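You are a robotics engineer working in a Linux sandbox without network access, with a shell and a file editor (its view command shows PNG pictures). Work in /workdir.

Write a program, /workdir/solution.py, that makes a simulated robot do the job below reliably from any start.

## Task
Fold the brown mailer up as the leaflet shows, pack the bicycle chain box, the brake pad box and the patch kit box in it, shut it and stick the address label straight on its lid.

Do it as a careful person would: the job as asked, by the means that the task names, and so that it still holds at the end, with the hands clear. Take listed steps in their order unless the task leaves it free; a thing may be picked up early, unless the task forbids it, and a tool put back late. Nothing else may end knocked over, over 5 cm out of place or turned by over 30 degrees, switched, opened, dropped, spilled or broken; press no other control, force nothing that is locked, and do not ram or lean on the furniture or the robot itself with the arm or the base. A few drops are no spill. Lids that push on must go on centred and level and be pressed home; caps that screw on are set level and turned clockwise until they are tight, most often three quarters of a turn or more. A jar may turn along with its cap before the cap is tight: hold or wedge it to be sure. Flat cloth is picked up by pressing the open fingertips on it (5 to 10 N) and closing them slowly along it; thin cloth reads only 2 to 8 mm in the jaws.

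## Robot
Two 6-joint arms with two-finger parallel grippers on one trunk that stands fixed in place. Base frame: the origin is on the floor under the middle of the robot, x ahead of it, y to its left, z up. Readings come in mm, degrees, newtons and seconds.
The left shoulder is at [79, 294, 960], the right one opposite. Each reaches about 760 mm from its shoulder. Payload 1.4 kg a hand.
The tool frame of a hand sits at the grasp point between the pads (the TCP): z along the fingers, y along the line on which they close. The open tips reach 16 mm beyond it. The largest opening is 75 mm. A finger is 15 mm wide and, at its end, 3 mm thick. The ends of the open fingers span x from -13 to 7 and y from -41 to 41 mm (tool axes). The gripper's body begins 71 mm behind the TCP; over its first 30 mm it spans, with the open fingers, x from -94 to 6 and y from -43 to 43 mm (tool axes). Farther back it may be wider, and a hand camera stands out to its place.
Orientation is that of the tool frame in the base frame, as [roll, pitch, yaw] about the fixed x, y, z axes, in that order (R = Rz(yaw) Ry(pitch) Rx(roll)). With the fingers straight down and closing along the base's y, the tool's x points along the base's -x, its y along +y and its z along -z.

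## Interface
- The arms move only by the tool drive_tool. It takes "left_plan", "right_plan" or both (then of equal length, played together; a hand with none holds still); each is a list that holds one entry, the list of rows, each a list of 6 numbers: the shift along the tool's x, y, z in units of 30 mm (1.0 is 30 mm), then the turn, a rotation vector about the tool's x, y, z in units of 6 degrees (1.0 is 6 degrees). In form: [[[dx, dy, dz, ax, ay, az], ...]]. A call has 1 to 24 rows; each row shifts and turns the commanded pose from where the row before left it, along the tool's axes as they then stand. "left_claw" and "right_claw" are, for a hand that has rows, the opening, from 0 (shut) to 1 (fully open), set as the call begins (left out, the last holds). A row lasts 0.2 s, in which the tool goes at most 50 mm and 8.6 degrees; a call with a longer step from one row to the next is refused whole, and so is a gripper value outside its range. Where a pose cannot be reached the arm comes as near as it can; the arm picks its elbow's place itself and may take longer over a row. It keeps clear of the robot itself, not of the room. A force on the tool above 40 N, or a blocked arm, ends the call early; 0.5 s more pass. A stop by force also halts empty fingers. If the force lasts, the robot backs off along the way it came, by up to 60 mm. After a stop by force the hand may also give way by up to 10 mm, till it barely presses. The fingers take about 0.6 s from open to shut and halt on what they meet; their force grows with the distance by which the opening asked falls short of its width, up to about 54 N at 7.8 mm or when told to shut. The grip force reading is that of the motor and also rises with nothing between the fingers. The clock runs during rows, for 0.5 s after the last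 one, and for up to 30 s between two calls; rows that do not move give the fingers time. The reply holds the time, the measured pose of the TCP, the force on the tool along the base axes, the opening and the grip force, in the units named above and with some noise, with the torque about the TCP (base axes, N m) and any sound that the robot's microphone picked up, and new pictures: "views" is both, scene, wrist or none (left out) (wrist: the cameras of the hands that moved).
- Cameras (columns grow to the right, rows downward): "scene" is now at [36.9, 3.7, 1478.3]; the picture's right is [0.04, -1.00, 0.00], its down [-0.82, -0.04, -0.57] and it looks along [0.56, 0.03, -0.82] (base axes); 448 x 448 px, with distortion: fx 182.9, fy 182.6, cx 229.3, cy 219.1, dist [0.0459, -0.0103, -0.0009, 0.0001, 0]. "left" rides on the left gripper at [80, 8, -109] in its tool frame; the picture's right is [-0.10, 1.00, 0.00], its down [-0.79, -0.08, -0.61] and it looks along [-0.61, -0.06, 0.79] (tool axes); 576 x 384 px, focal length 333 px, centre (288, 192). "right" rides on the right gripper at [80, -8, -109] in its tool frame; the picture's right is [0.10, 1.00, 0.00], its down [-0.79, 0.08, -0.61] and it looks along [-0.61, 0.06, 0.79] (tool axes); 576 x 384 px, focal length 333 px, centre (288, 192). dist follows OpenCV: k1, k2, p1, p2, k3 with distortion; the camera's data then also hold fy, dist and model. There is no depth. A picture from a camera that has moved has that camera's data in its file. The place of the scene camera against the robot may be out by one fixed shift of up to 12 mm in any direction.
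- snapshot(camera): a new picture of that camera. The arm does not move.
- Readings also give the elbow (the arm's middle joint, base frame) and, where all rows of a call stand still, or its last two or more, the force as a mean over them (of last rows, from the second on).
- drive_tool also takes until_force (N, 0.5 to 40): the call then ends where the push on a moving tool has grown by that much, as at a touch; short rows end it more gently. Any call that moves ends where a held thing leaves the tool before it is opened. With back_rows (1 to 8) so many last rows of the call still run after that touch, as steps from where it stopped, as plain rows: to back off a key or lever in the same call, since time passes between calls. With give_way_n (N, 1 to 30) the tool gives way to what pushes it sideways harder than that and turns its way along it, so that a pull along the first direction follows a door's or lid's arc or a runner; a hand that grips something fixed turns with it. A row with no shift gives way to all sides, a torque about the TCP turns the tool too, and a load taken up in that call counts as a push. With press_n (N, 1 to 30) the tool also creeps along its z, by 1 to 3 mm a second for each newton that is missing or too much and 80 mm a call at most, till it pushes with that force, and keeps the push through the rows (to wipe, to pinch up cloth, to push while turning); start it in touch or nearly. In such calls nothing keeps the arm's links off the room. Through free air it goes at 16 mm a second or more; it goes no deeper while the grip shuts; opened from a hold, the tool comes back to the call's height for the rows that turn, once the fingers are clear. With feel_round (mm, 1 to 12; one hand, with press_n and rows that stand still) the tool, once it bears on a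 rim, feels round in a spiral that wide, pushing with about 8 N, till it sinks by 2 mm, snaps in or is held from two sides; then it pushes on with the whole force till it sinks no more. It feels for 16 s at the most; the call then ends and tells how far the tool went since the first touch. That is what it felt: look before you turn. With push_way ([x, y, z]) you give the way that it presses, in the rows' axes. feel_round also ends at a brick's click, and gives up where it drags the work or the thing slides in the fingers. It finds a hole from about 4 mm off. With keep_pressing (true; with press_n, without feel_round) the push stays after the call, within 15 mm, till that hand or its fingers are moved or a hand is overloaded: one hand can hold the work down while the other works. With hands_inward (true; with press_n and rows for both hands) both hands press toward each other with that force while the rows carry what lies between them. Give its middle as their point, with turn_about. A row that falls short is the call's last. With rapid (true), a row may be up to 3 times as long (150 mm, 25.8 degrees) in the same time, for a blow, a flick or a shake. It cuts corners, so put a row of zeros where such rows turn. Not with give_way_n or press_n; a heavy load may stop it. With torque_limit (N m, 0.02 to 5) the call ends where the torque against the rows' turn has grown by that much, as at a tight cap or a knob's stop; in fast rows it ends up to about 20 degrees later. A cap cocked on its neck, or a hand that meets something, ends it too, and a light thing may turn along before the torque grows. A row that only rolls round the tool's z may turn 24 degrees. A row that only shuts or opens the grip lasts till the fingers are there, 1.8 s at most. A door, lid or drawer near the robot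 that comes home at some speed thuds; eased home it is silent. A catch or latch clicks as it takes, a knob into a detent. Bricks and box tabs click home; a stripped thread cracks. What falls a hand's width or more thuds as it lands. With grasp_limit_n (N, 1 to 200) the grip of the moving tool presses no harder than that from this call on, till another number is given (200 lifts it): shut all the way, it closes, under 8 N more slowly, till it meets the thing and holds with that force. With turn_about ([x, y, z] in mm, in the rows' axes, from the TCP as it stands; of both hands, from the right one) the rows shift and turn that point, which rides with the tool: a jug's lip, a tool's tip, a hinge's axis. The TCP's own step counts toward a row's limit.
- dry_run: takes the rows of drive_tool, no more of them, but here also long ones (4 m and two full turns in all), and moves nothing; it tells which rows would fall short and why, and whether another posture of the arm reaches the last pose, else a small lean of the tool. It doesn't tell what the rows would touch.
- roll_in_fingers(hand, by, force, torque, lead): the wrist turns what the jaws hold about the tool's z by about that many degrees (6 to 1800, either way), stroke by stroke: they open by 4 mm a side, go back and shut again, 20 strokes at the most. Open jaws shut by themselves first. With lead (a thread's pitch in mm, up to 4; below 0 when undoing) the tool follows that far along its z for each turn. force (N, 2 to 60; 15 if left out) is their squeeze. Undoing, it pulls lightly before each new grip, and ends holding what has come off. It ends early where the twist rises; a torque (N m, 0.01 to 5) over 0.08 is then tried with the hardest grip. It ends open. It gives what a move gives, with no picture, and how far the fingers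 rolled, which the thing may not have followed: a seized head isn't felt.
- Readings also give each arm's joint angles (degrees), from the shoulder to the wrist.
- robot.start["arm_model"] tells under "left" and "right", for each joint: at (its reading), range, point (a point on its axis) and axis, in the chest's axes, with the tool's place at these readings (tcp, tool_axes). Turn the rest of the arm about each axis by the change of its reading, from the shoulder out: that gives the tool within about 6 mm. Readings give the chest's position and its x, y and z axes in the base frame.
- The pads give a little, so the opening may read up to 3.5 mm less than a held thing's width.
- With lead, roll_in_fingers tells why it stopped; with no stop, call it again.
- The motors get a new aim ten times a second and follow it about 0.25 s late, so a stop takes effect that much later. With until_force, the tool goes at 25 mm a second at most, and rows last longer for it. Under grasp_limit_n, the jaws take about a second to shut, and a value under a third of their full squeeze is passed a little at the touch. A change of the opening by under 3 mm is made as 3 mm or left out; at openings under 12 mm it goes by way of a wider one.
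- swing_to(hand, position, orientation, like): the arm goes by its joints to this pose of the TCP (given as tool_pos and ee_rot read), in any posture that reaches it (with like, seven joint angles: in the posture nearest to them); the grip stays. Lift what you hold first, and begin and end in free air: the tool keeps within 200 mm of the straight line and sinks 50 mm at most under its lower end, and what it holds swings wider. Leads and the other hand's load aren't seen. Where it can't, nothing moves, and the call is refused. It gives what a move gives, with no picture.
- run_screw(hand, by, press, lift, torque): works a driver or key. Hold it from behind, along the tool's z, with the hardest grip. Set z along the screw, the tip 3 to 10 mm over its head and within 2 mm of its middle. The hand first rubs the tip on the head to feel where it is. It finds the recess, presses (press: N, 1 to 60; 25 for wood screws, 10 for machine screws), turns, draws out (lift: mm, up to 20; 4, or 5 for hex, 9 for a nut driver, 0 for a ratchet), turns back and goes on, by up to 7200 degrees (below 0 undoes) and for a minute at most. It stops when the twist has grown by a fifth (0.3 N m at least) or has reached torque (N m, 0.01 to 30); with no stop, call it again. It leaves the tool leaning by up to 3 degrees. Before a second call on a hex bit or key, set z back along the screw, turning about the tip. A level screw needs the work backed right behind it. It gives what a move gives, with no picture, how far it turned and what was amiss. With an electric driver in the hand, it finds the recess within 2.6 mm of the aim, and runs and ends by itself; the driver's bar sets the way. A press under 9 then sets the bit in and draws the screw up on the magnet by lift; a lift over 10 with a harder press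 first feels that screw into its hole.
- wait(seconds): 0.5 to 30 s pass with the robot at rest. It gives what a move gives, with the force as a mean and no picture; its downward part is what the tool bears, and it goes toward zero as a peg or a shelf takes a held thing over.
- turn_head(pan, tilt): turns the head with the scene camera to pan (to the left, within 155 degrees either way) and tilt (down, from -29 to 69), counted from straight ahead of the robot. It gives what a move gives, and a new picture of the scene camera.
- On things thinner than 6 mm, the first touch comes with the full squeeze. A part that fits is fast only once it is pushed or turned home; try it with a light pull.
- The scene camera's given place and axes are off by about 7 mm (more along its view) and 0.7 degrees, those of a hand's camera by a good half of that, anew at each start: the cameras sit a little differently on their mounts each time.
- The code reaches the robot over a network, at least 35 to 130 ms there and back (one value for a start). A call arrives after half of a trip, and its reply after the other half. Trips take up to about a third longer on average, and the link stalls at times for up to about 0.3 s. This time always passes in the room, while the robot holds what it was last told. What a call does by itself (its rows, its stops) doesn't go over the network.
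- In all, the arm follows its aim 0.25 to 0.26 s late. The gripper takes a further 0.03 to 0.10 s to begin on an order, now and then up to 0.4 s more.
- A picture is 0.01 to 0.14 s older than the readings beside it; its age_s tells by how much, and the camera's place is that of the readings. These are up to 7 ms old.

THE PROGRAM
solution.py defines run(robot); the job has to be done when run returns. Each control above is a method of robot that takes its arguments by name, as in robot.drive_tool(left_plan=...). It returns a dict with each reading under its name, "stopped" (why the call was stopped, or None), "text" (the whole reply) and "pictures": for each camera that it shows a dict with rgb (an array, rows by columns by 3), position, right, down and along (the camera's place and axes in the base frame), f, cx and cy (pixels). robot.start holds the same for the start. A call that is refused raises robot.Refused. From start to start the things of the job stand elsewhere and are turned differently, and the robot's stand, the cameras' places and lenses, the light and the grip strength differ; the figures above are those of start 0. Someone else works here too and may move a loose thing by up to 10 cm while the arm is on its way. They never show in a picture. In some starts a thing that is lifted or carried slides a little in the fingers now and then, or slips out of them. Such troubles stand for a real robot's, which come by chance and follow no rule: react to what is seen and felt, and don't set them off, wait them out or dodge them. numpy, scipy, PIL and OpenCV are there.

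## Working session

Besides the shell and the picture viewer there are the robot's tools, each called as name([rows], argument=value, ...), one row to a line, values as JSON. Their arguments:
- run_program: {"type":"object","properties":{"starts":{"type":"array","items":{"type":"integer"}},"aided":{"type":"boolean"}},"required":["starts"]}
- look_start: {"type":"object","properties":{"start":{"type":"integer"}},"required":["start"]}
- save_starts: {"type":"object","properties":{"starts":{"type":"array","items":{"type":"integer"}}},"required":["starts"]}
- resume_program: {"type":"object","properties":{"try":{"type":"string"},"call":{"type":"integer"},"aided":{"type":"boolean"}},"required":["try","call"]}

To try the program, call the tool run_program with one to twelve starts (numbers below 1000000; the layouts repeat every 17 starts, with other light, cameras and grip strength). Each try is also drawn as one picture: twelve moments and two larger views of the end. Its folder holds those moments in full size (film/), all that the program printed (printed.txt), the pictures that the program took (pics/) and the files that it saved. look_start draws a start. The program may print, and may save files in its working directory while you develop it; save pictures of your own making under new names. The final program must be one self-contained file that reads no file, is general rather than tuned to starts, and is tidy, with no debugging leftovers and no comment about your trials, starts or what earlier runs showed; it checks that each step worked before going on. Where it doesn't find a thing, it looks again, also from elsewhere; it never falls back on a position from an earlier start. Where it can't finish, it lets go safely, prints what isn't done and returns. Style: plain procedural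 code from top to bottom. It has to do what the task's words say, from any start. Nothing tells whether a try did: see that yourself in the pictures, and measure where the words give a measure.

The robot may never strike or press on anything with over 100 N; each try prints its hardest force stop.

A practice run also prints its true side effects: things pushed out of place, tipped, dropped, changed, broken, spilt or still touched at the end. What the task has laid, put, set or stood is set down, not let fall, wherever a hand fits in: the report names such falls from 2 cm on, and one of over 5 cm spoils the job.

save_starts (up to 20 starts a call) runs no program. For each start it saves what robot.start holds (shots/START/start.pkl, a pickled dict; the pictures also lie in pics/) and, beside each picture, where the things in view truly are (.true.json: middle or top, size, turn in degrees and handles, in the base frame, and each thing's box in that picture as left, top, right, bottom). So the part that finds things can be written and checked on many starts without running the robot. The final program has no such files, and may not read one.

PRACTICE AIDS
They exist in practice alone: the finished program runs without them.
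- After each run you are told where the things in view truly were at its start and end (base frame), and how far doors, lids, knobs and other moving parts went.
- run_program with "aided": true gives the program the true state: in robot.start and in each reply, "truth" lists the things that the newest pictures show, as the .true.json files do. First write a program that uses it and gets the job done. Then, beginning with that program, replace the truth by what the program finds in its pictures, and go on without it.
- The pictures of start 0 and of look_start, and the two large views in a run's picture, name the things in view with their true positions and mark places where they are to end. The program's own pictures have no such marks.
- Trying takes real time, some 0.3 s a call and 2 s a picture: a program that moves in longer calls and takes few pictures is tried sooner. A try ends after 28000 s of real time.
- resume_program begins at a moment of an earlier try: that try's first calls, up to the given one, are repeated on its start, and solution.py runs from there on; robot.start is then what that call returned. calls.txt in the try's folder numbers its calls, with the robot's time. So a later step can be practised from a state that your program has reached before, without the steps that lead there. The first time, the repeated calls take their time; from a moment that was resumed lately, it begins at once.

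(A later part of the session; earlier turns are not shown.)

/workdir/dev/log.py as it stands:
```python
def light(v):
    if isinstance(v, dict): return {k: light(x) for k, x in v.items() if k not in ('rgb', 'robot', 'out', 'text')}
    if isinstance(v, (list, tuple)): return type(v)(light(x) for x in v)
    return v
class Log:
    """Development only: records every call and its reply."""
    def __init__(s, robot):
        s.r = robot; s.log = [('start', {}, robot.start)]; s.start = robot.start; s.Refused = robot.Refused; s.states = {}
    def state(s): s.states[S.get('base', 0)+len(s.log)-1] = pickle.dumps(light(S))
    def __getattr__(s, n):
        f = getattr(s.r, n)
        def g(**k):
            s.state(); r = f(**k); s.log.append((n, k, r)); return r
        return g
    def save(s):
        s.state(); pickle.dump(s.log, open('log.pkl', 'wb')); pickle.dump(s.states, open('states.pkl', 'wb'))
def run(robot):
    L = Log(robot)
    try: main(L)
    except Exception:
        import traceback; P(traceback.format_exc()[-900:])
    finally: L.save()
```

View /workdir/tmp/a.png

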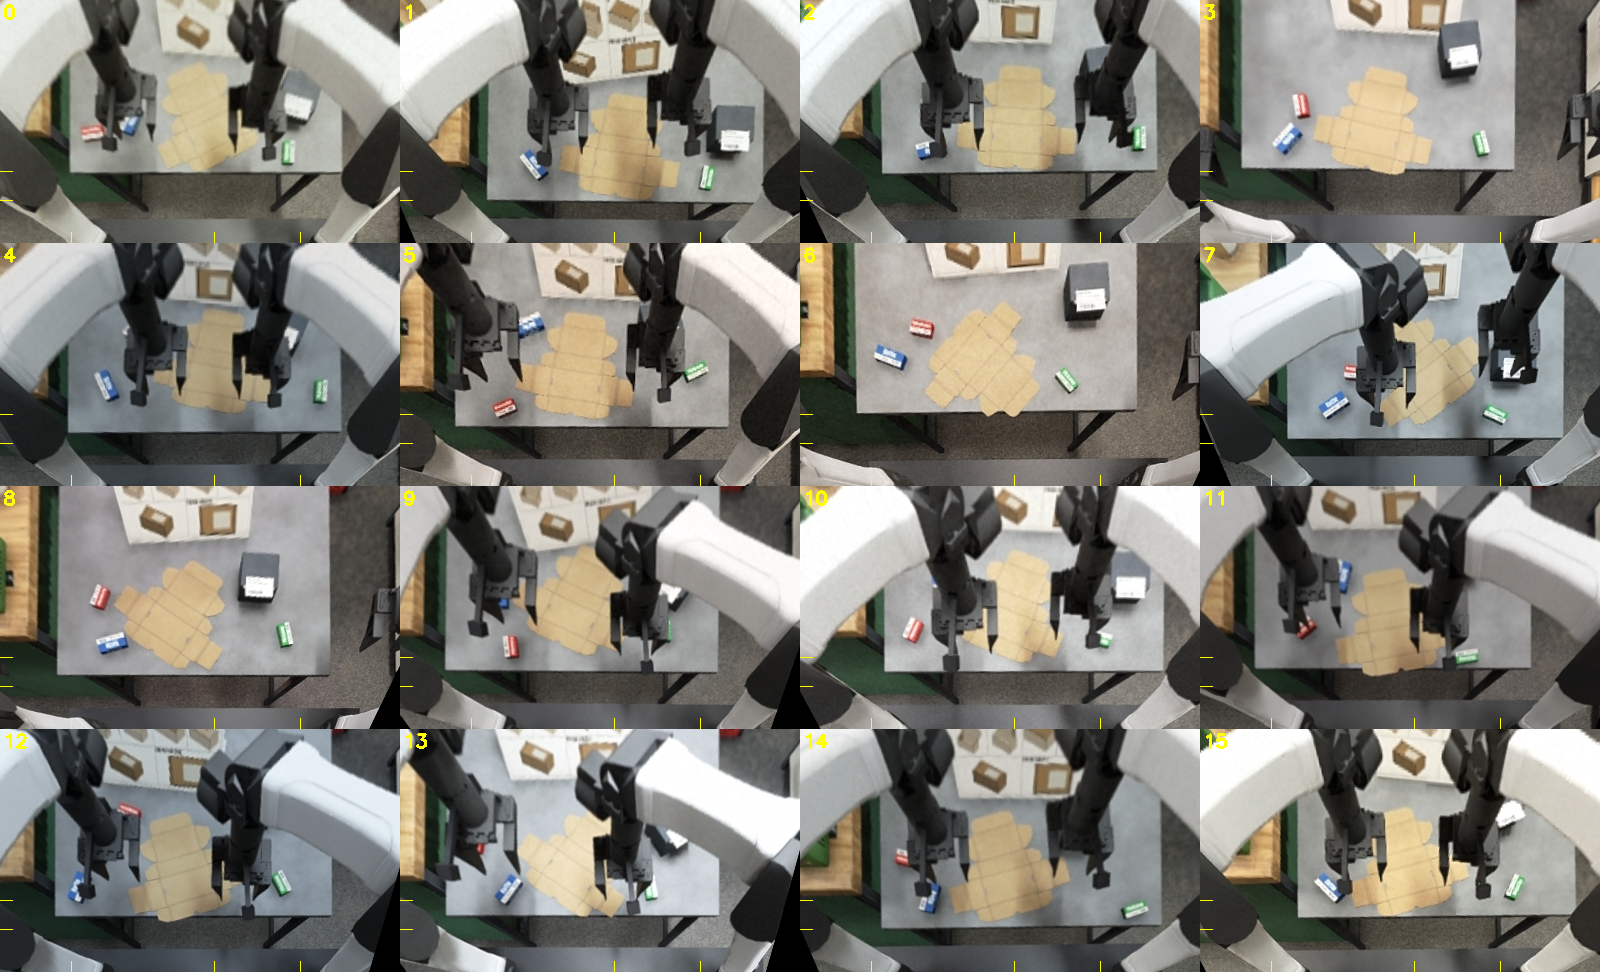

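```bash
cd /workdir && for e in 28 29 30 31 34 35 36 37 39 40; do echo "#e$e"; cat dev/e$e.py; done; cat build.sh; python3 -c "import black" ; python3 -c "import autopep8"; python3 -c "import numba"; python3 -V; cat runs/045_start12/out.txt | cut -c1-150 | head -60
```

```text
#e28
def main(robot):
    again(robot,'032_start12',100)
    S['box']=np.array([392.8,34.6,-67.2]); back_over(52); mark('back')
    front_wall(true('fw')); full('front'); mark('front')
    hold_flap('left',28); mark('held')
    ear('right','bw',true('bw')); full('be'); ear('right','fw',true('fw')); look('right'); full('ears'); mark('ears')
    side_catch('right'); mark('caught'); side_up('right'); full('sideup'); mark('sideup')
    if true('row') > 50: roll_in('right'); full('rolled'); mark('rolled')
#e29
def main(robot):
    again(robot,'032_start12',91)
    back_wall(50); square_up(); mark('back')
    front_wall(true('fw')); square_up(); full('front'); mark('front')
    for h in ('left','right'):
        hold_flap(other(h),28)
        ear(h,'bw',true('bw')); ear(h,'fw',true('fw')); look(h); full('ears'); mark('ears')
        if h=='right':
            side_catch(h); mark('caught'); go({h:[put(h,(235,-18,110),aim(h)[1])]})
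        park(h); leave_flap(other(h)); look('scene'); mark('parked')
    hold_ears('left',(true('lfe')+true('lbe'))/2); full('held'); mark('held')
    swing('right',*put('right',(228,-14,70),side_hand('right',44,25)))
    side_up('right'); full('sideup'); mark('sideup')
    if true('row') > 50: roll_in('right'); full('rolled'); mark('rolled')
#e30
def main(robot):
    again(robot,'045_start12',233)
    side_bend('right'); mark('bent')
    side_up('right'); mark('sideup')
    roll_in('right',lambda: hold_ears('left',81)); full('rolled'); mark('rolled')
    lift('left',40); park('left'); park('right'); full('end'); mark('end')
#e31
def main(robot):
    again(robot,'049_start12',254)
    side_hem('right'); mark('hem')
    side_up('right'); mark('sideup')
    roll('right',ROLL[:3]); mark('straddled')
    if true('riw')+true('rwt') < 85: return
    hold_ears('left',81); mark('ears')
    roll_in('right')
#e34
def main(robot):
    again(robot,'057_start12',383); h='left'; lift('right',70); park('right'); park('left'); look('scene')
    hold_floor('right'); mark('held')
    side_up(h); mark('sideup')
    roll(h,ROLL); mark('rolled')
    if true('liw')+true('lwt') < 80: return
    peg(h); mark('pegged')
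    if true('liw')+true('lwt') < 130: return
    lock(h); mark('locked'); full('locked')
    if true('liw')+true('lwt') < 175: return
    park(h); lift('right', 70); park('right'); look('scene'); mark('parked')
    seat(['left']); park('left'); seat(['right']); park('right'); full('end'); mark('end')
#e35
def main(robot):
    again(robot,'059_start12',383); h='left'
    p,R=aim(h); go({h:[(p+[0,0,50],R)]}); park(h)
    side_up(h); mark('sideup')
    if true('low') < 70: return
    roll(h,ROLL); mark('rolled')
    if true('liw')+true('lwt') < 130: return
    lock(h); mark('locked'); full('locked')
    if true('liw')+true('lwt') < 175: return
    park(h); lift('right', 70); park('right'); look('scene'); mark('parked')
    seat(['left']); park('left'); seat(['right']); park('right'); full('end'); mark('end')
#e36
def main(robot):
    again(robot,'060_start12',424); h='left'
    p, R = roll_pose(h, 90, 178, 41)[0]
    for lim, dz in ((25,0),(14,0),(14,-4),(8,-4),(8,-8),(5,-8)):
        go({h: [(p+[0,0,dz], R)]}, claw={h: 0}, rest=3, grasp_limit_n=lim); st(h, 'lim %d %d w %.1f f %.1f' % (lim,dz,S['read'][h+'_width'],S['read'][h+'_gripper_force']))
    relax(h); grip({h: 22}, 3); st(h, 'open'); p, R = aim(h); go({h: [(p-60*R[:, 2], R)]}); st(h, 'free'); mark('free')
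#e37
def main(robot):
    again(robot,'061_start12',441); h='left'
    park(h); lift('right', 70); park('right'); look('scene')
    seat(['left']); park('left'); seat(['right']); park('right'); full('seated'); mark('seated')
    for yaw,pitch,dist in ((0,25,260),(70,40,230)):
        swing('right',*view_pose('right',[615,-127,826],yaw,pitch,0,dist)); grip({'right':75}); photo('right'); P([t for t in S['truth'] if 'label' in t['name']])
    park('right')
    pack(); full('packed')
#e39
def main(robot):
    again(robot,'063_start12',490); look('scene')
    hold_wall('left'); wing('right'); park('right'); leave_wall('left'); look('scene'); mark('wing1')
    hold_wall('right'); wing('left'); park('left'); leave_wall('right'); look('scene'); mark('wing2')
    tuck_bend('right'); mark('bent'); look('scene'); hem('right'); park('right'); full('hem'); mark('hem')
#e40
def main(robot):
    again(robot,'065_start12',611)
    hold_wall('left'); tuck_bend('right'); mark('bent'); hem('right'); park('right'); mark('hem'); leave_wall('left'); look('scene'); full('hem'); mark('left')
cd /workdir; cat dev/base.py dev/vis.py dev/core.py dev/mailer.py dev/skills.py dev/steps.py "$@" dev/log.py > solution.py; python3 -m py_compile solution.py
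Python 3.13.15
pre [138.6  93.8  55. ] [-0.1 -0.3 -0.3] bw=51 fw=47 B[385  37 751] -67 t0
in [96.7 75.  31.7] [-0.4 -0.7 -0.4] bw=51 fw=47 B[385  37 751] -67 t0
shut [96.8 74.2 32.2] [-0.4 -0.5 -0.1] bw=51 fw=47 B[385  37 751] -67 t0
MARK backpinch 99
top cmd 155 hand 151.6 [91.9  5.6 28.9] [ -2.9  -1.6 -18.3] bw=142 fw=46 lbe=-16 llw=-5 B[388  59 755] -69 t4
FULL top bw=144 fw=46 lbe=-18 llw=-7 B[388  60 755] -68 t3
back hand 90.5 [95.4 45.8 43.8] [ 0.9 -0.4  0. ] bw=90 fw=46 lbe=-4 B[411  86 755] -92 t2
free [152.5  46.1  83.2] [ 0.2 -0.9  0.2] bw=83 fw=46 lbe=-4 B[411  86 751] -92 t0
box [418.8  83.6 -92.2] bw=83 fw=46 lbe=-4 B[411  86 751] -92 t0
MARK back 115
top [-47.8  -8.6  30.9] [-1.4  8.8 -9.2] bw=83 fw=148 lbe=-4 lfe=-27 rfe=-27 B[411  86 751] -91 t0
free [ -25.3 -100.7   72.7] [ 3.8 -2.4  1.6] bw=83 fw=88 lbe=-4 lfe=-13 rfe=-13 B[411  86 752] -91 t0
box [418.8  83.6 -91.2] bw=83 fw=88 lbe=-4 lfe=-13 rfe=-13 B[411  86 752] -91 t0
FULL front fw=88 lbe=-4 lfe=-13 B[411  86 752] -91 t0
MARK front 148
top [54.3 23.8 16.3] [-1.1  1.3 -0.1] bw=75 lbe=142 lfe=-13 rbe=-6 rfe=-13 B[411  85 752] -92 t0
free [149.5  26.3  49.2] [-0.2 -0.8  0.1] lbe=82 rbe=-6 rfe=-13 B[411  85 752] -92 t0
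top [ 58.6 -22.2  16.9] [ 1.1  0.2 -0.8] fw=82 lbe=82 lfe=145 rbe=-6 rfe=-13 B[411  85 752] -92 t0
free [143.8 -42.9  45. ] [ 0.6 -1.   1. ] lbe=82 lfe=81 rbe=-6 rfe=-13 B[411  85 752] -92 t0
box [418.8  82.6 -92.2] lbe=82 lfe=81 rbe=-6 rfe=-13 B[411  85 752] -92 t0
FULL ears lbe=82 lfe=81 rbe=-6 rfe=-13 B[411  85 752] -92 t0
MARK ears 181
box [417.8  81.6 -92.2] fw=82 lbe=82 lfe=81 rfe=-13 B[410  84 751] -92 t0
MARK parked 186
top [53.6 27.7 19.8] [-1.3  1.2 -1.6] bw=73 lbe=82 lfe=81 rbe=147 rfe=-13 B[410  84 752] -92 t0
free [148.8  30.4  48.6] [-0.3 -2.6  0.8] lbe=82 lfe=81 rbe=83 rfe=-13 B[410  84 752] -92 t0
top [ 58.8 -23.4  20.2] [-0.8  0.7 -0.6] bw=73 fw=81 lbe=82 lfe=81 rbe=83 rfe=139 B[410  84 752] -92 t0
free [144.  -40.4  49.5] [ 1.9 -1.7  2.4] lbe=82 lfe=81 rbe=83 rfe=79 B[410  84 752] -92 t0
box [417.8  81.6 -92.2] lbe=82 lfe=81 rbe=83 rfe=79 B[410  84 752] -92 t0
FULL ears lbe=82 lfe=81 rbe=83 rfe=79 B[410  84 752] -92 t0
MARK ears 218
   -1 53 [-6.   1.7 -4.1]
   5 53 [-5.1 -1.2  1. ]
   14 54 [-7.8  1.4 -0.4]
   22 54 [-6.5  0.2 -0.2]
   31 55 [-7.2  0.7 -1.3]
   39 54 [-6.5 -1.2 -1.3]
   48 54 [-8.5  3.5 -3.8]
top [183.6 -23.1  40.4] [-8.5  3.5 -3.8] lbe=82 lfe=81 rbe=83 rfe=79 riw=28 rwt=18 B[410  85 751] -92 t0
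out [233.4 -18.   60.7] [ 0.4 -0.9  2.7] lbe=82 lfe=81 rfe=79 riw=12 rwt=6 B[410  85 752] -92 t0
MARK caught 233
box [417.8  81.6 -92.2] fw=81 lbe=82 lfe=81 riw=12 rwt=6 B[410  84 751] -92 t0
MARK parked 239
over [88.6 -0.4 65.4] [-0.9  0.3 -0.4] bw=73 fw=81 lbe=82 lfe=81 rbe=83 B[410  84 751] -92 t0
on [91.3  3.5 53.2] [ -1.2  -0.5 -20.3] bw=72 fw=90 lbe=80 lfe=78 rbe=83 B[410  84 752] -92 t0
drawn 42.0 [94.6 -1.9 48.8] [ -0.7   0.2 -20.6] bw=92 fw=93 lbe=75 lfe=74 rbe=83 B[410  84 754] -92 t2
FULL held bw=92 fw=93 lbe=75 lfe=74 rbe=83 B[410  84 754] -92 t2
MARK held 254
under [204.3 -15.9   9.6] [-0.8  0.3 -1.1] bw=92 fw=93 lbe=74 lfe=74 riw=12 rwt=6 B[410  84 754] -92 t1
raise [189.8 -14.8  29.7] [-1.7 -2.4  2.1] bw=92 fw=93 lbe=74 lfe=74 riw=20 rwt=13 B[410  84 753] -92 t1
raise [149.3 -13.1  65.7] [-1.3 -1.8  0.3] lbe=74 lfe=74 low=10 rbe=83 rfe=80 riw=22 row=15 rwt=16 B[410  86 766] -91 t10
raise [122.1  17.3  66.9] [-4.5 -0.1 -3.9] lbe=72 lfe=65 low=6 rbe=83 rfe=86 riw=13 row=45 rwt=9 B[422  93 761] -83 t6
raise [92.5  9.8 54.6] [-2.7  1.8 -4.8] lbe=64 lfe=53 rbe=88 rfe=89 riw=13 row=82 rwt=7 B[422  92 751] -83 t0
side up [90.6  1.1 47. ] [-1.2  0.4  0.4] lbe=65 lfe=53 low=4 rbe=87 rfe=89 riw=13 row=80 rwt=7 B[422  92 757] -83 t3
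FULL sideup fw=91 lbe=65 lfe=53 low=4 rbe=87 rfe=89 riw=13 row=80 rwt=7 B[422  92 757] -83 t3
MARK sideup 276
roll 118 [90.3 -1.1 39.5] [-1.6  0.7 -0.2] bw=75 fw=82 lbe=65 lfe=65 rbe=83 rfe=81 riw=13 row=55 rwt=8 B[397 186 751] -79 t0
roll 135 [91.4  0.1 35.2] [-0.7  1.4 -1.3] bw=75 fw=81 lbe=65 lfe=65 rbe=83 rfe=80 riw=14 row=56 rwt=8 B[397 189 751] -76 t0
roll 150 [87.4  1.9 29.2] [ 1.2 -2.6 -0.6] bw=75 fw=80 lbe=65 lfe=65 rbe=83 rfe=79 riw=14 row=51 rwt=8 B[397 190 751] -75 t0
roll 162 [92.4  3.9 19.1] [-0.9  0.5 -1.9] bw=75 fw=80 lbe=65 lfe=65 rbe=83 rfe=79 riw=16 row=42 rwt=9 B[397 191 752] -74 t0Traceback (most recent call last):
  File "<string>", line 1, in <module>
    import black
ModuleNotFoundError: No module named 'black'
Traceback (most recent call last):
  File "<string>", line 1, in <module>
    import autopep8
ModuleNotFoundError: No module named 'autopep8'
Traceback (most recent call last):
  File "<string>", line 1, in <module>
    import numba
ModuleNotFoundError: No module named 'numba'
```

```bash
cd /workdir; ls; ls runs | tail -5; wc dev/base.py dev/vis.py dev/core.py dev/mailer.py dev/skills.py dev/steps.py dev/log.py dev/plan.py dev/fake.py; cat dev/base.py dev/mailer.py
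```

```text
__pycache__
build.sh
dev
last.sh
pics
runs
shots
solution.py
start0
tmp
074_start12
075_start12
076_start12
077_start12
078_start12
   48   340  2889 dev/base.py
   79   622  5600 dev/vis.py
  225  1768 13537 dev/core.py
   23   248  1926 dev/mailer.py
   63   583  4151 dev/skills.py
  282  3176 22115 dev/steps.py
   22   112   965 dev/log.py
   98   445  5813 dev/plan.py
   51   180  2794 dev/fake.py
  891  7474 59790 total
import numpy as np, pickle, cv2, math
from scipy.spatial.transform import Rotation as Rot
from scipy.optimize import least_squares
np.set_printoptions(precision=1, suppress=True, linewidth=160)
def cs(a): a = math.radians(a); return math.cos(a), math.sin(a)
def rx(a): c, s = cs(a); return np.array([[1, 0, 0], [0, c, -s], [0, s, c]])
def ry(a): c, s = cs(a); return np.array([[c, 0, s], [0, 1, 0], [-s, 0, c]])
def rz(a): c, s = cs(a); return np.array([[c, -s, 0], [s, c, 0], [0, 0, 1]])
def eul(R): return Rot.from_matrix(R).as_euler('xyz', degrees=True).tolist()
def mat(e): return Rot.from_euler('xyz', e, degrees=True).as_matrix()
DOWN = np.diag([-1., 1, -1])
KP = {'left': np.array([[60,300,919],[80,300,960],[80,300,1224],[20,300,1469],[20,300,1543],[20,300,1543.]]),
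      'right': np.array([[60,-300,919],[80,-300,960],[80,-300,1224],[20,-300,1469],[20,-300,1543],[20,-300,1543.]])}
KA = {'left': np.array([[0,0,-1],[0,1,0],[0,1,0],[0,1,0],[-1,0,0],[0,1,0.]]),
      'right': np.array([[0,0,1],[0,1,0],[0,1,0],[0,1,0],[1,0,0],[0,1,0.]])}
KT = {'left': (np.array([64,133.7,1543.]), np.array([[1,0,0],[0,0,-1],[0,1,0.]])),
      'right': (np.array([64,-133.7,1543.]), np.array([[1,0,0],[0,0,1],[0,-1,0.]]))}
QLO = np.array([-148,-88,2,-88,2,-118.]); QHI = np.array([173,118,175,88,178,118.])
def rod(a, t):
    K = np.array([[0,-a[2],a[1]],[a[2],0,-a[0]],[-a[1],a[0],0]])
    return np.eye(3)+np.sin(t)*K+(1-np.cos(t))*K@K
def fk(h, q, full=False):
    R = np.eye(3); t = np.zeros(3); P=[]; A=[]
    for i in range(6):
        p = R@KP[h][i]+t; a = R@KA[h][i]; P.append(p); A.append(a)
        M = rod(a, np.radians(q[i])); R = M@R; t = M@(t-p)+p
    if full: return R@KT[h][0]+t, R@KT[h][1], np.array(P), np.array(A)
    return R@KT[h][0]+t, R@KT[h][1]
def ik(h, p, R):
    """Closed form, elbow up.  Returns joint angles (deg) or None."""
    s = 1 if h == 'left' else -1
    w = np.asarray(p, float) - 166.3*R[:, 2] - 44*R[:, 0]
    d = w - np.array([60, 300*s, 960]); az = np.arctan2(d[1], d[0]); r = np.hypot(d[0], d[1]) - 20
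    Z = rod([0, 0, 1.], -az); z = Z@R[:, 2]
    q6 = np.arccos(np.clip(-s*z[1], -1, 1)); ph = np.arctan2(z[0], z[2]) % (2*np.pi)
    if ph > 1.6*np.pi: ph -= 2*np.pi
    r -= 74*np.sin(ph); hz = d[2] - 74*np.cos(ph)
    l1 = 264; l2 = np.hypot(60, 245); D = np.hypot(r, hz); c = (D*D-l1*l1-l2*l2)/(2*l1*l2)
    if abs(c) > 1: return None
    e = np.arccos(c); q2 = np.arctan2(r, hz) - np.arctan2(l2*np.sin(e), l1+l2*np.cos(e)); q4 = e + np.arctan2(60, 245)
    q = np.degrees([-s*az, q2, q4, ph-q2-q4, q6, 0])
    R0 = rz(math.degrees(az))@ry(math.degrees(ph))@rx(-s*q[4])@KT[h][1]; M = R0.T@R
    q[5] = np.degrees(np.arctan2(M[1, 0], M[0, 0]))*(-s)
    return q
def margin(h, p, R):
    q = ik(h, p, R)
    return -99 if q is None else float(np.min(np.minimum(q-QLO, QHI-q)))
def q6(r, h): return np.delete(np.array(r[h+'_joint angles'], float), 2)
def mirror(poly): return [(-x, y) for x, y in poly[::-1]]
def both(poly): return poly+mirror(poly)
PANELS = {'base': (None, None, None, both([(88.4, -49.2), (88.4, 49.2)])),
          'fw': ('base', (0, -49.2), (-1, 0), both([(0.1, -93.8), (5, -95.2), (8.7, -99), (10, -104), (85, -104), (85, -49.2)])),
          'bw': ('base', (0, 49.2), (1, 0), both([(85, 49.2), (85, 104)])),
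          'l': ('bw', (0, 104), (1, 0), both([(80, 104), (77, 107), (77, 199)])),
          'tf': ('l', (0, 199), (1, 0), both([(72.8, 199), (72.8, 226), (70.3, 236), (63.3, 244.3), (50, 248.2)]))}
for k, s in (('r', 1), ('l', -1)):
    for name, parent, x, poly in [('fe', 'fw', 85, [(85, -102), (104.4, -101.2), (130, -86), (130, -56.2), (127.5, -52.7), (85, -52.7)]),
                                  ('be', 'bw', 85, [(85, 52.7), (127.5, 52.7), (130, 56.2), (130, 86), (104.4, 101.2), (85, 102)]),
                                  ('lw', 'l', 77, [(77, 107), (80.3, 107), (90.9, 110.1), (102.2, 117.5), (113.8, 132.1), (123.3, 147.6), (123.3, 176.5), (77, 192)]),
                                  ('ow', 'base', 88.4, [(88.4, -50.7), (143.6, -50.7), (143.6, 50.7), (88.4, 50.7)]),
                                  ('wt', k+'ow', 143.6, [(143.6, -46.7), (150.3, -46.5), (150.3, 46.5), (143.6, 46.7)]),
                                  ('iw', k+'wt', 150.3, [(150.3, -46.5), (203.8, -44), (203.8, 44), (150.3, 46.5)])]:
        PANELS[k+name] = (parent, (s*x, 0), (0, -s), poly if s > 0 else mirror(poly))
def frames(ang):
    """panel -> (R, t) that take flat coordinates (z from the card's middle) to the mailer's frame"""
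    F = {'base': (np.eye(3), np.array([0, 0, 1.5]))}
    for name, (parent, pt, axis, poly) in PANELS.items():
        if parent:
            R = rod([axis[0], axis[1], 0], np.radians(ang.get(name, 0))); c = np.array([pt[0], pt[1], 0.]); Rp, tp = F[parent]
            F[name] = (Rp@R, Rp@(c-R@c)+tp)
    return F
```

```bash
cd /workdir; cat dev/vis.py dev/log.py
```

```text
from scipy.ndimage import map_coordinates
HALF = [(0,-93.5),(5,-94.8),(8.7,-98.5),(10,-103.6),(85,-103.6),(85,-101.6),(104,-100.6),(129.5,-85.6),(129.5,-56),(127,-52.5),(129.5,-50.4),(143.3,-50.4),(143.3,-46.4),(203,-43.7),
        (203,-9),(205.5,-8),(205.5,8),(203,9),(203,43.9),(143.3,46.6),(143.3,50.6),(129.5,50.6),(127,52.5),(129.5,56),(129.5,85.8),(104,100.8),(85,101.8),(80,104),(80,106.5),(90.5,109.7),(101.8,117),(113.3,131.6),
        (122.8,147),(122.8,175.8),(77,191.3),(77,198.3),(72.5,198.3),(72.5,225),(70,235),(63,243.3),(50,247.2),(0,247.2)]
OUTLINE = np.array(HALF + [(-x, y) for x, y in HALF[-2:0:-1]], float)*1.004
def samples(poly, step=5., trim=2., least=9.):
    P, N = [], []
    for a, b in zip(poly, np.roll(poly, -1, 0)):
        l = np.linalg.norm(b-a)
        if l < least: continue
        t = (b-a)/l
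        for s in np.linspace(trim, l-trim, max(2, int(l/step))):
            P.append(a+s*t); N.append([t[1], -t[0]])
    return np.array(P), np.array(N)
def cam_of(pic): return np.array([pic['right'], pic['down'], pic['along']]).T, np.array(pic['position'], float)
def project(pic, R, c, W):
    C = (W-c)@R; z = np.maximum(C[:, 2:], 1.); x = C[:, :2]/z
    if 'dist' in pic:
        k1, k2, p1, p2, k3 = pic['dist']; r2 = np.minimum((x*x).sum(1), 4); u, v = x.T; g = 1+r2*(k1+r2*(k2+r2*k3))
        x = np.c_[u*g+2*p1*u*v+p2*(r2+2*u*u), v*g+p1*(r2+2*v*v)+2*p2*u*v]
    return x*[pic['f'], pic.get('fy', pic['f'])]+[pic['cx']-.5, pic['cy']-.5]
def at(img, uv): return map_coordinates(img, [uv[..., 1], uv[..., 0]], order=1, mode='nearest')
def brownness(pic):
    a = cv2.GaussianBlur(pic['rgb'].astype(np.float32), (0, 0), 0.6)
    return (a[..., 0]-a[..., 2])/(a.sum(2)+30)
def free_mask(pic):
    dark = (cv2.GaussianBlur(pic['rgb'].max(2), (0, 0), 1) < 75).astype(np.uint8)
    dark = cv2.morphologyEx(dark, cv2.MORPH_OPEN, np.ones((5, 5)))
    return cv2.erode(1-dark, np.ones((9, 9)), borderValue=0).astype(np.float32)
def fit_flat(pic, R, c, Rm, tm):
    """camera pose from the flat outline"""
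    B = brownness(pic); ok = free_mask(pic)
    lift = lambda Q: np.c_[Q, np.zeros(len(Q))]@Rm.T+tm
    P, N = samples(OUTLINE); drop = 1.6*(((((c-tm)@Rm)[:2]-P)*N).sum(1) > 0)[:, None]*Rm[:, 2]
    W = lift(P)-drop; W2 = lift(P+N)-drop
    lo, hi = np.percentile(B[ok > 0], [20, 85]); M = np.clip((B-(lo+hi)/2)/(hi-lo)*4, -1, 1)*ok
    Wi, Wo = lift(P-4*N), lift(P+4*N)
    Ms = cv2.GaussianBlur(M, (0, 0), 2); best = None
    for roll in (-6, -3, 0, 3, 6):
        R1 = R@rz(roll); ui, uo = project(pic, R1, c, Wi), project(pic, R1, c, Wo)
        g = np.arange(-48, 49, 3.); D = np.stack(np.meshgrid(g, g), -1).reshape(-1, 1, 2)
        f = lambda u: map_coordinates(Ms, [u[..., 1], u[..., 0]], order=0, cval=0)
        sc = (f(ui+D)-f(uo+D)).sum(1); k = sc.argmax()
        if best is None or sc[k] > best[0]: best = sc[k], R1@Rot.from_rotvec([D[k, 0, 1]/pic['f'], -D[k, 0, 0]/pic['f'], 0]).as_matrix()
    R = best[1]
    for rng in (16, 10, 6, 4, 3):
        u = project(pic, R, c, W); t = project(pic, R, c, lift(P+N[:, ::-1]*[-1, 1])-drop)-u; n = np.c_[t[:, 1], -t[:, 0]]; n /= np.linalg.norm(n, axis=1)[:, None]+1e-9
        n *= np.sign((n*(project(pic, R, c, W2)-u)).sum(1))[:, None]
        s = np.arange(-rng-2, rng+2.1, 0.5); uv = u[:, None]+n[:, None]*s[None, :, None]
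        v = at(B, uv); good = at(ok, uv) > .99
        d = (v[:, :-6]-v[:, 6:])*(good[:, :-6] & good[:, 6:]); ss = s[3:-3]; k = np.clip(d.argmax(1), 2, len(ss)-3); i = np.arange(len(k))
        w = np.stack([np.maximum(d[i, k+j]-.6*d[i, k], 0) for j in range(-2, 3)], 1); off = ss[k]+(w@np.arange(-1, 1.1, .5))/(w.sum(1)+1e-9)
        m = (d[i, k] > .35*(hi-lo)) & good[i, k] & good[i, k+6]
        if m.sum() < 20: return None
        tgt = u+n*off[:, None]
        res = lambda x: ((project(pic, R@Rot.from_rotvec(x[:3]).as_matrix(), c+x[3:], W[m])-tgt[m])*n[m]).sum(1)
        sol = least_squares(lambda x: np.r_[res(x), x[:3]*5, x[3:]/60], np.zeros(6), loss='cauchy', f_scale=rng/5, x_scale=[.003]*3+[1]*3)
        R = R@Rot.from_rotvec(sol.x[:3]).as_matrix(); c = c+sol.x[3:]; e = res(sol.x)
    J = sol.jac; cov = np.linalg.inv(J.T@J)*1.0
    return R, c, e, P[m], N[m], tgt[m], n[m], cov
MOUNT = {'left': (np.array([80, 8, -110.]), Rot.from_matrix([[-0.0978, -0.7869, -0.6092], [0.9952, -0.0771, -0.0601], [0.0004, -0.6122, 0.7907]]).as_matrix()),
         'right': (np.array([80, -8, -110.]), Rot.from_matrix([[0.0971, -0.7869, -0.6094], [0.9953, 0.0771, 0.0591], [0.0005, -0.6123, 0.7907]]).as_matrix())}
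def tip_points(width): return np.array([[7.3, s*(width/2+2.2), 10.] for s in (-1, 1)])
def find_tips(pic, h, width):
    g = pic['rgb'].astype(np.float32).mean(2); out = []
    guess = project(pic, MOUNT[h][1], MOUNT[h][0], tip_points(width))
    for s, (u0, v0) in zip((-1, 1), guess):
        u0, v0 = int(u0), int(v0); w = cv2.resize(g[v0-30:v0+50, u0-45:u0+45], None, fx=4, fy=4, interpolation=cv2.INTER_LINEAR)
        bg, fg = np.median(w[:60]), np.percentile(w[240:], 10)
        if bg < fg+60: return None
        dark = cv2.morphologyEx((w < (bg+fg)/2).astype(np.uint8), cv2.MORPH_OPEN, np.ones((9, 9)))
        n, lab = cv2.connectedComponents(dark); k = np.bincount(lab[-1][lab[-1] > 0], minlength=2).argmax()
        m = lab == k; top = np.nonzero(m.sum(1) >= 10)[0]
        if k == 0 or top[0] < 20 or top[0] > 230: return None
        row = np.nonzero(m[top[0]+12])[0]
        if not 20 < len(row) < 55: return None
        u = row[0]-.5 if s < 0 else row[-1]+.5
        out.append([u0-45+(u+.5)/4-.5, v0-30+(top[0]+12)/4-.5])
    return np.array(out)
def light(v):
    if isinstance(v, dict): return {k: light(x) for k, x in v.items() if k not in ('rgb', 'robot', 'out', 'text')}
    if isinstance(v, (list, tuple)): return type(v)(light(x) for x in v)
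    return v
class Log:
    """Development only: records every call and its reply."""
    def __init__(s, robot):
        s.r = robot; s.log = [('start', {}, robot.start)]; s.start = robot.start; s.Refused = robot.Refused; s.states = {}
    def state(s): s.states[S.get('base', 0)+len(s.log)-1] = pickle.dumps(light(S))
    def __getattr__(s, n):
        f = getattr(s.r, n)
        def g(**k):
            s.state(); r = f(**k); s.log.append((n, k, r)); return r
        return g
    def save(s):
        s.state(); pickle.dump(s.log, open('log.pkl', 'wb')); pickle.dump(s.states, open('states.pkl', 'wb'))
def run(robot):
    L = Log(robot)
    try: main(L)
    except Exception:
        import traceback; P(traceback.format_exc()[-900:])
    finally: L.save()
```

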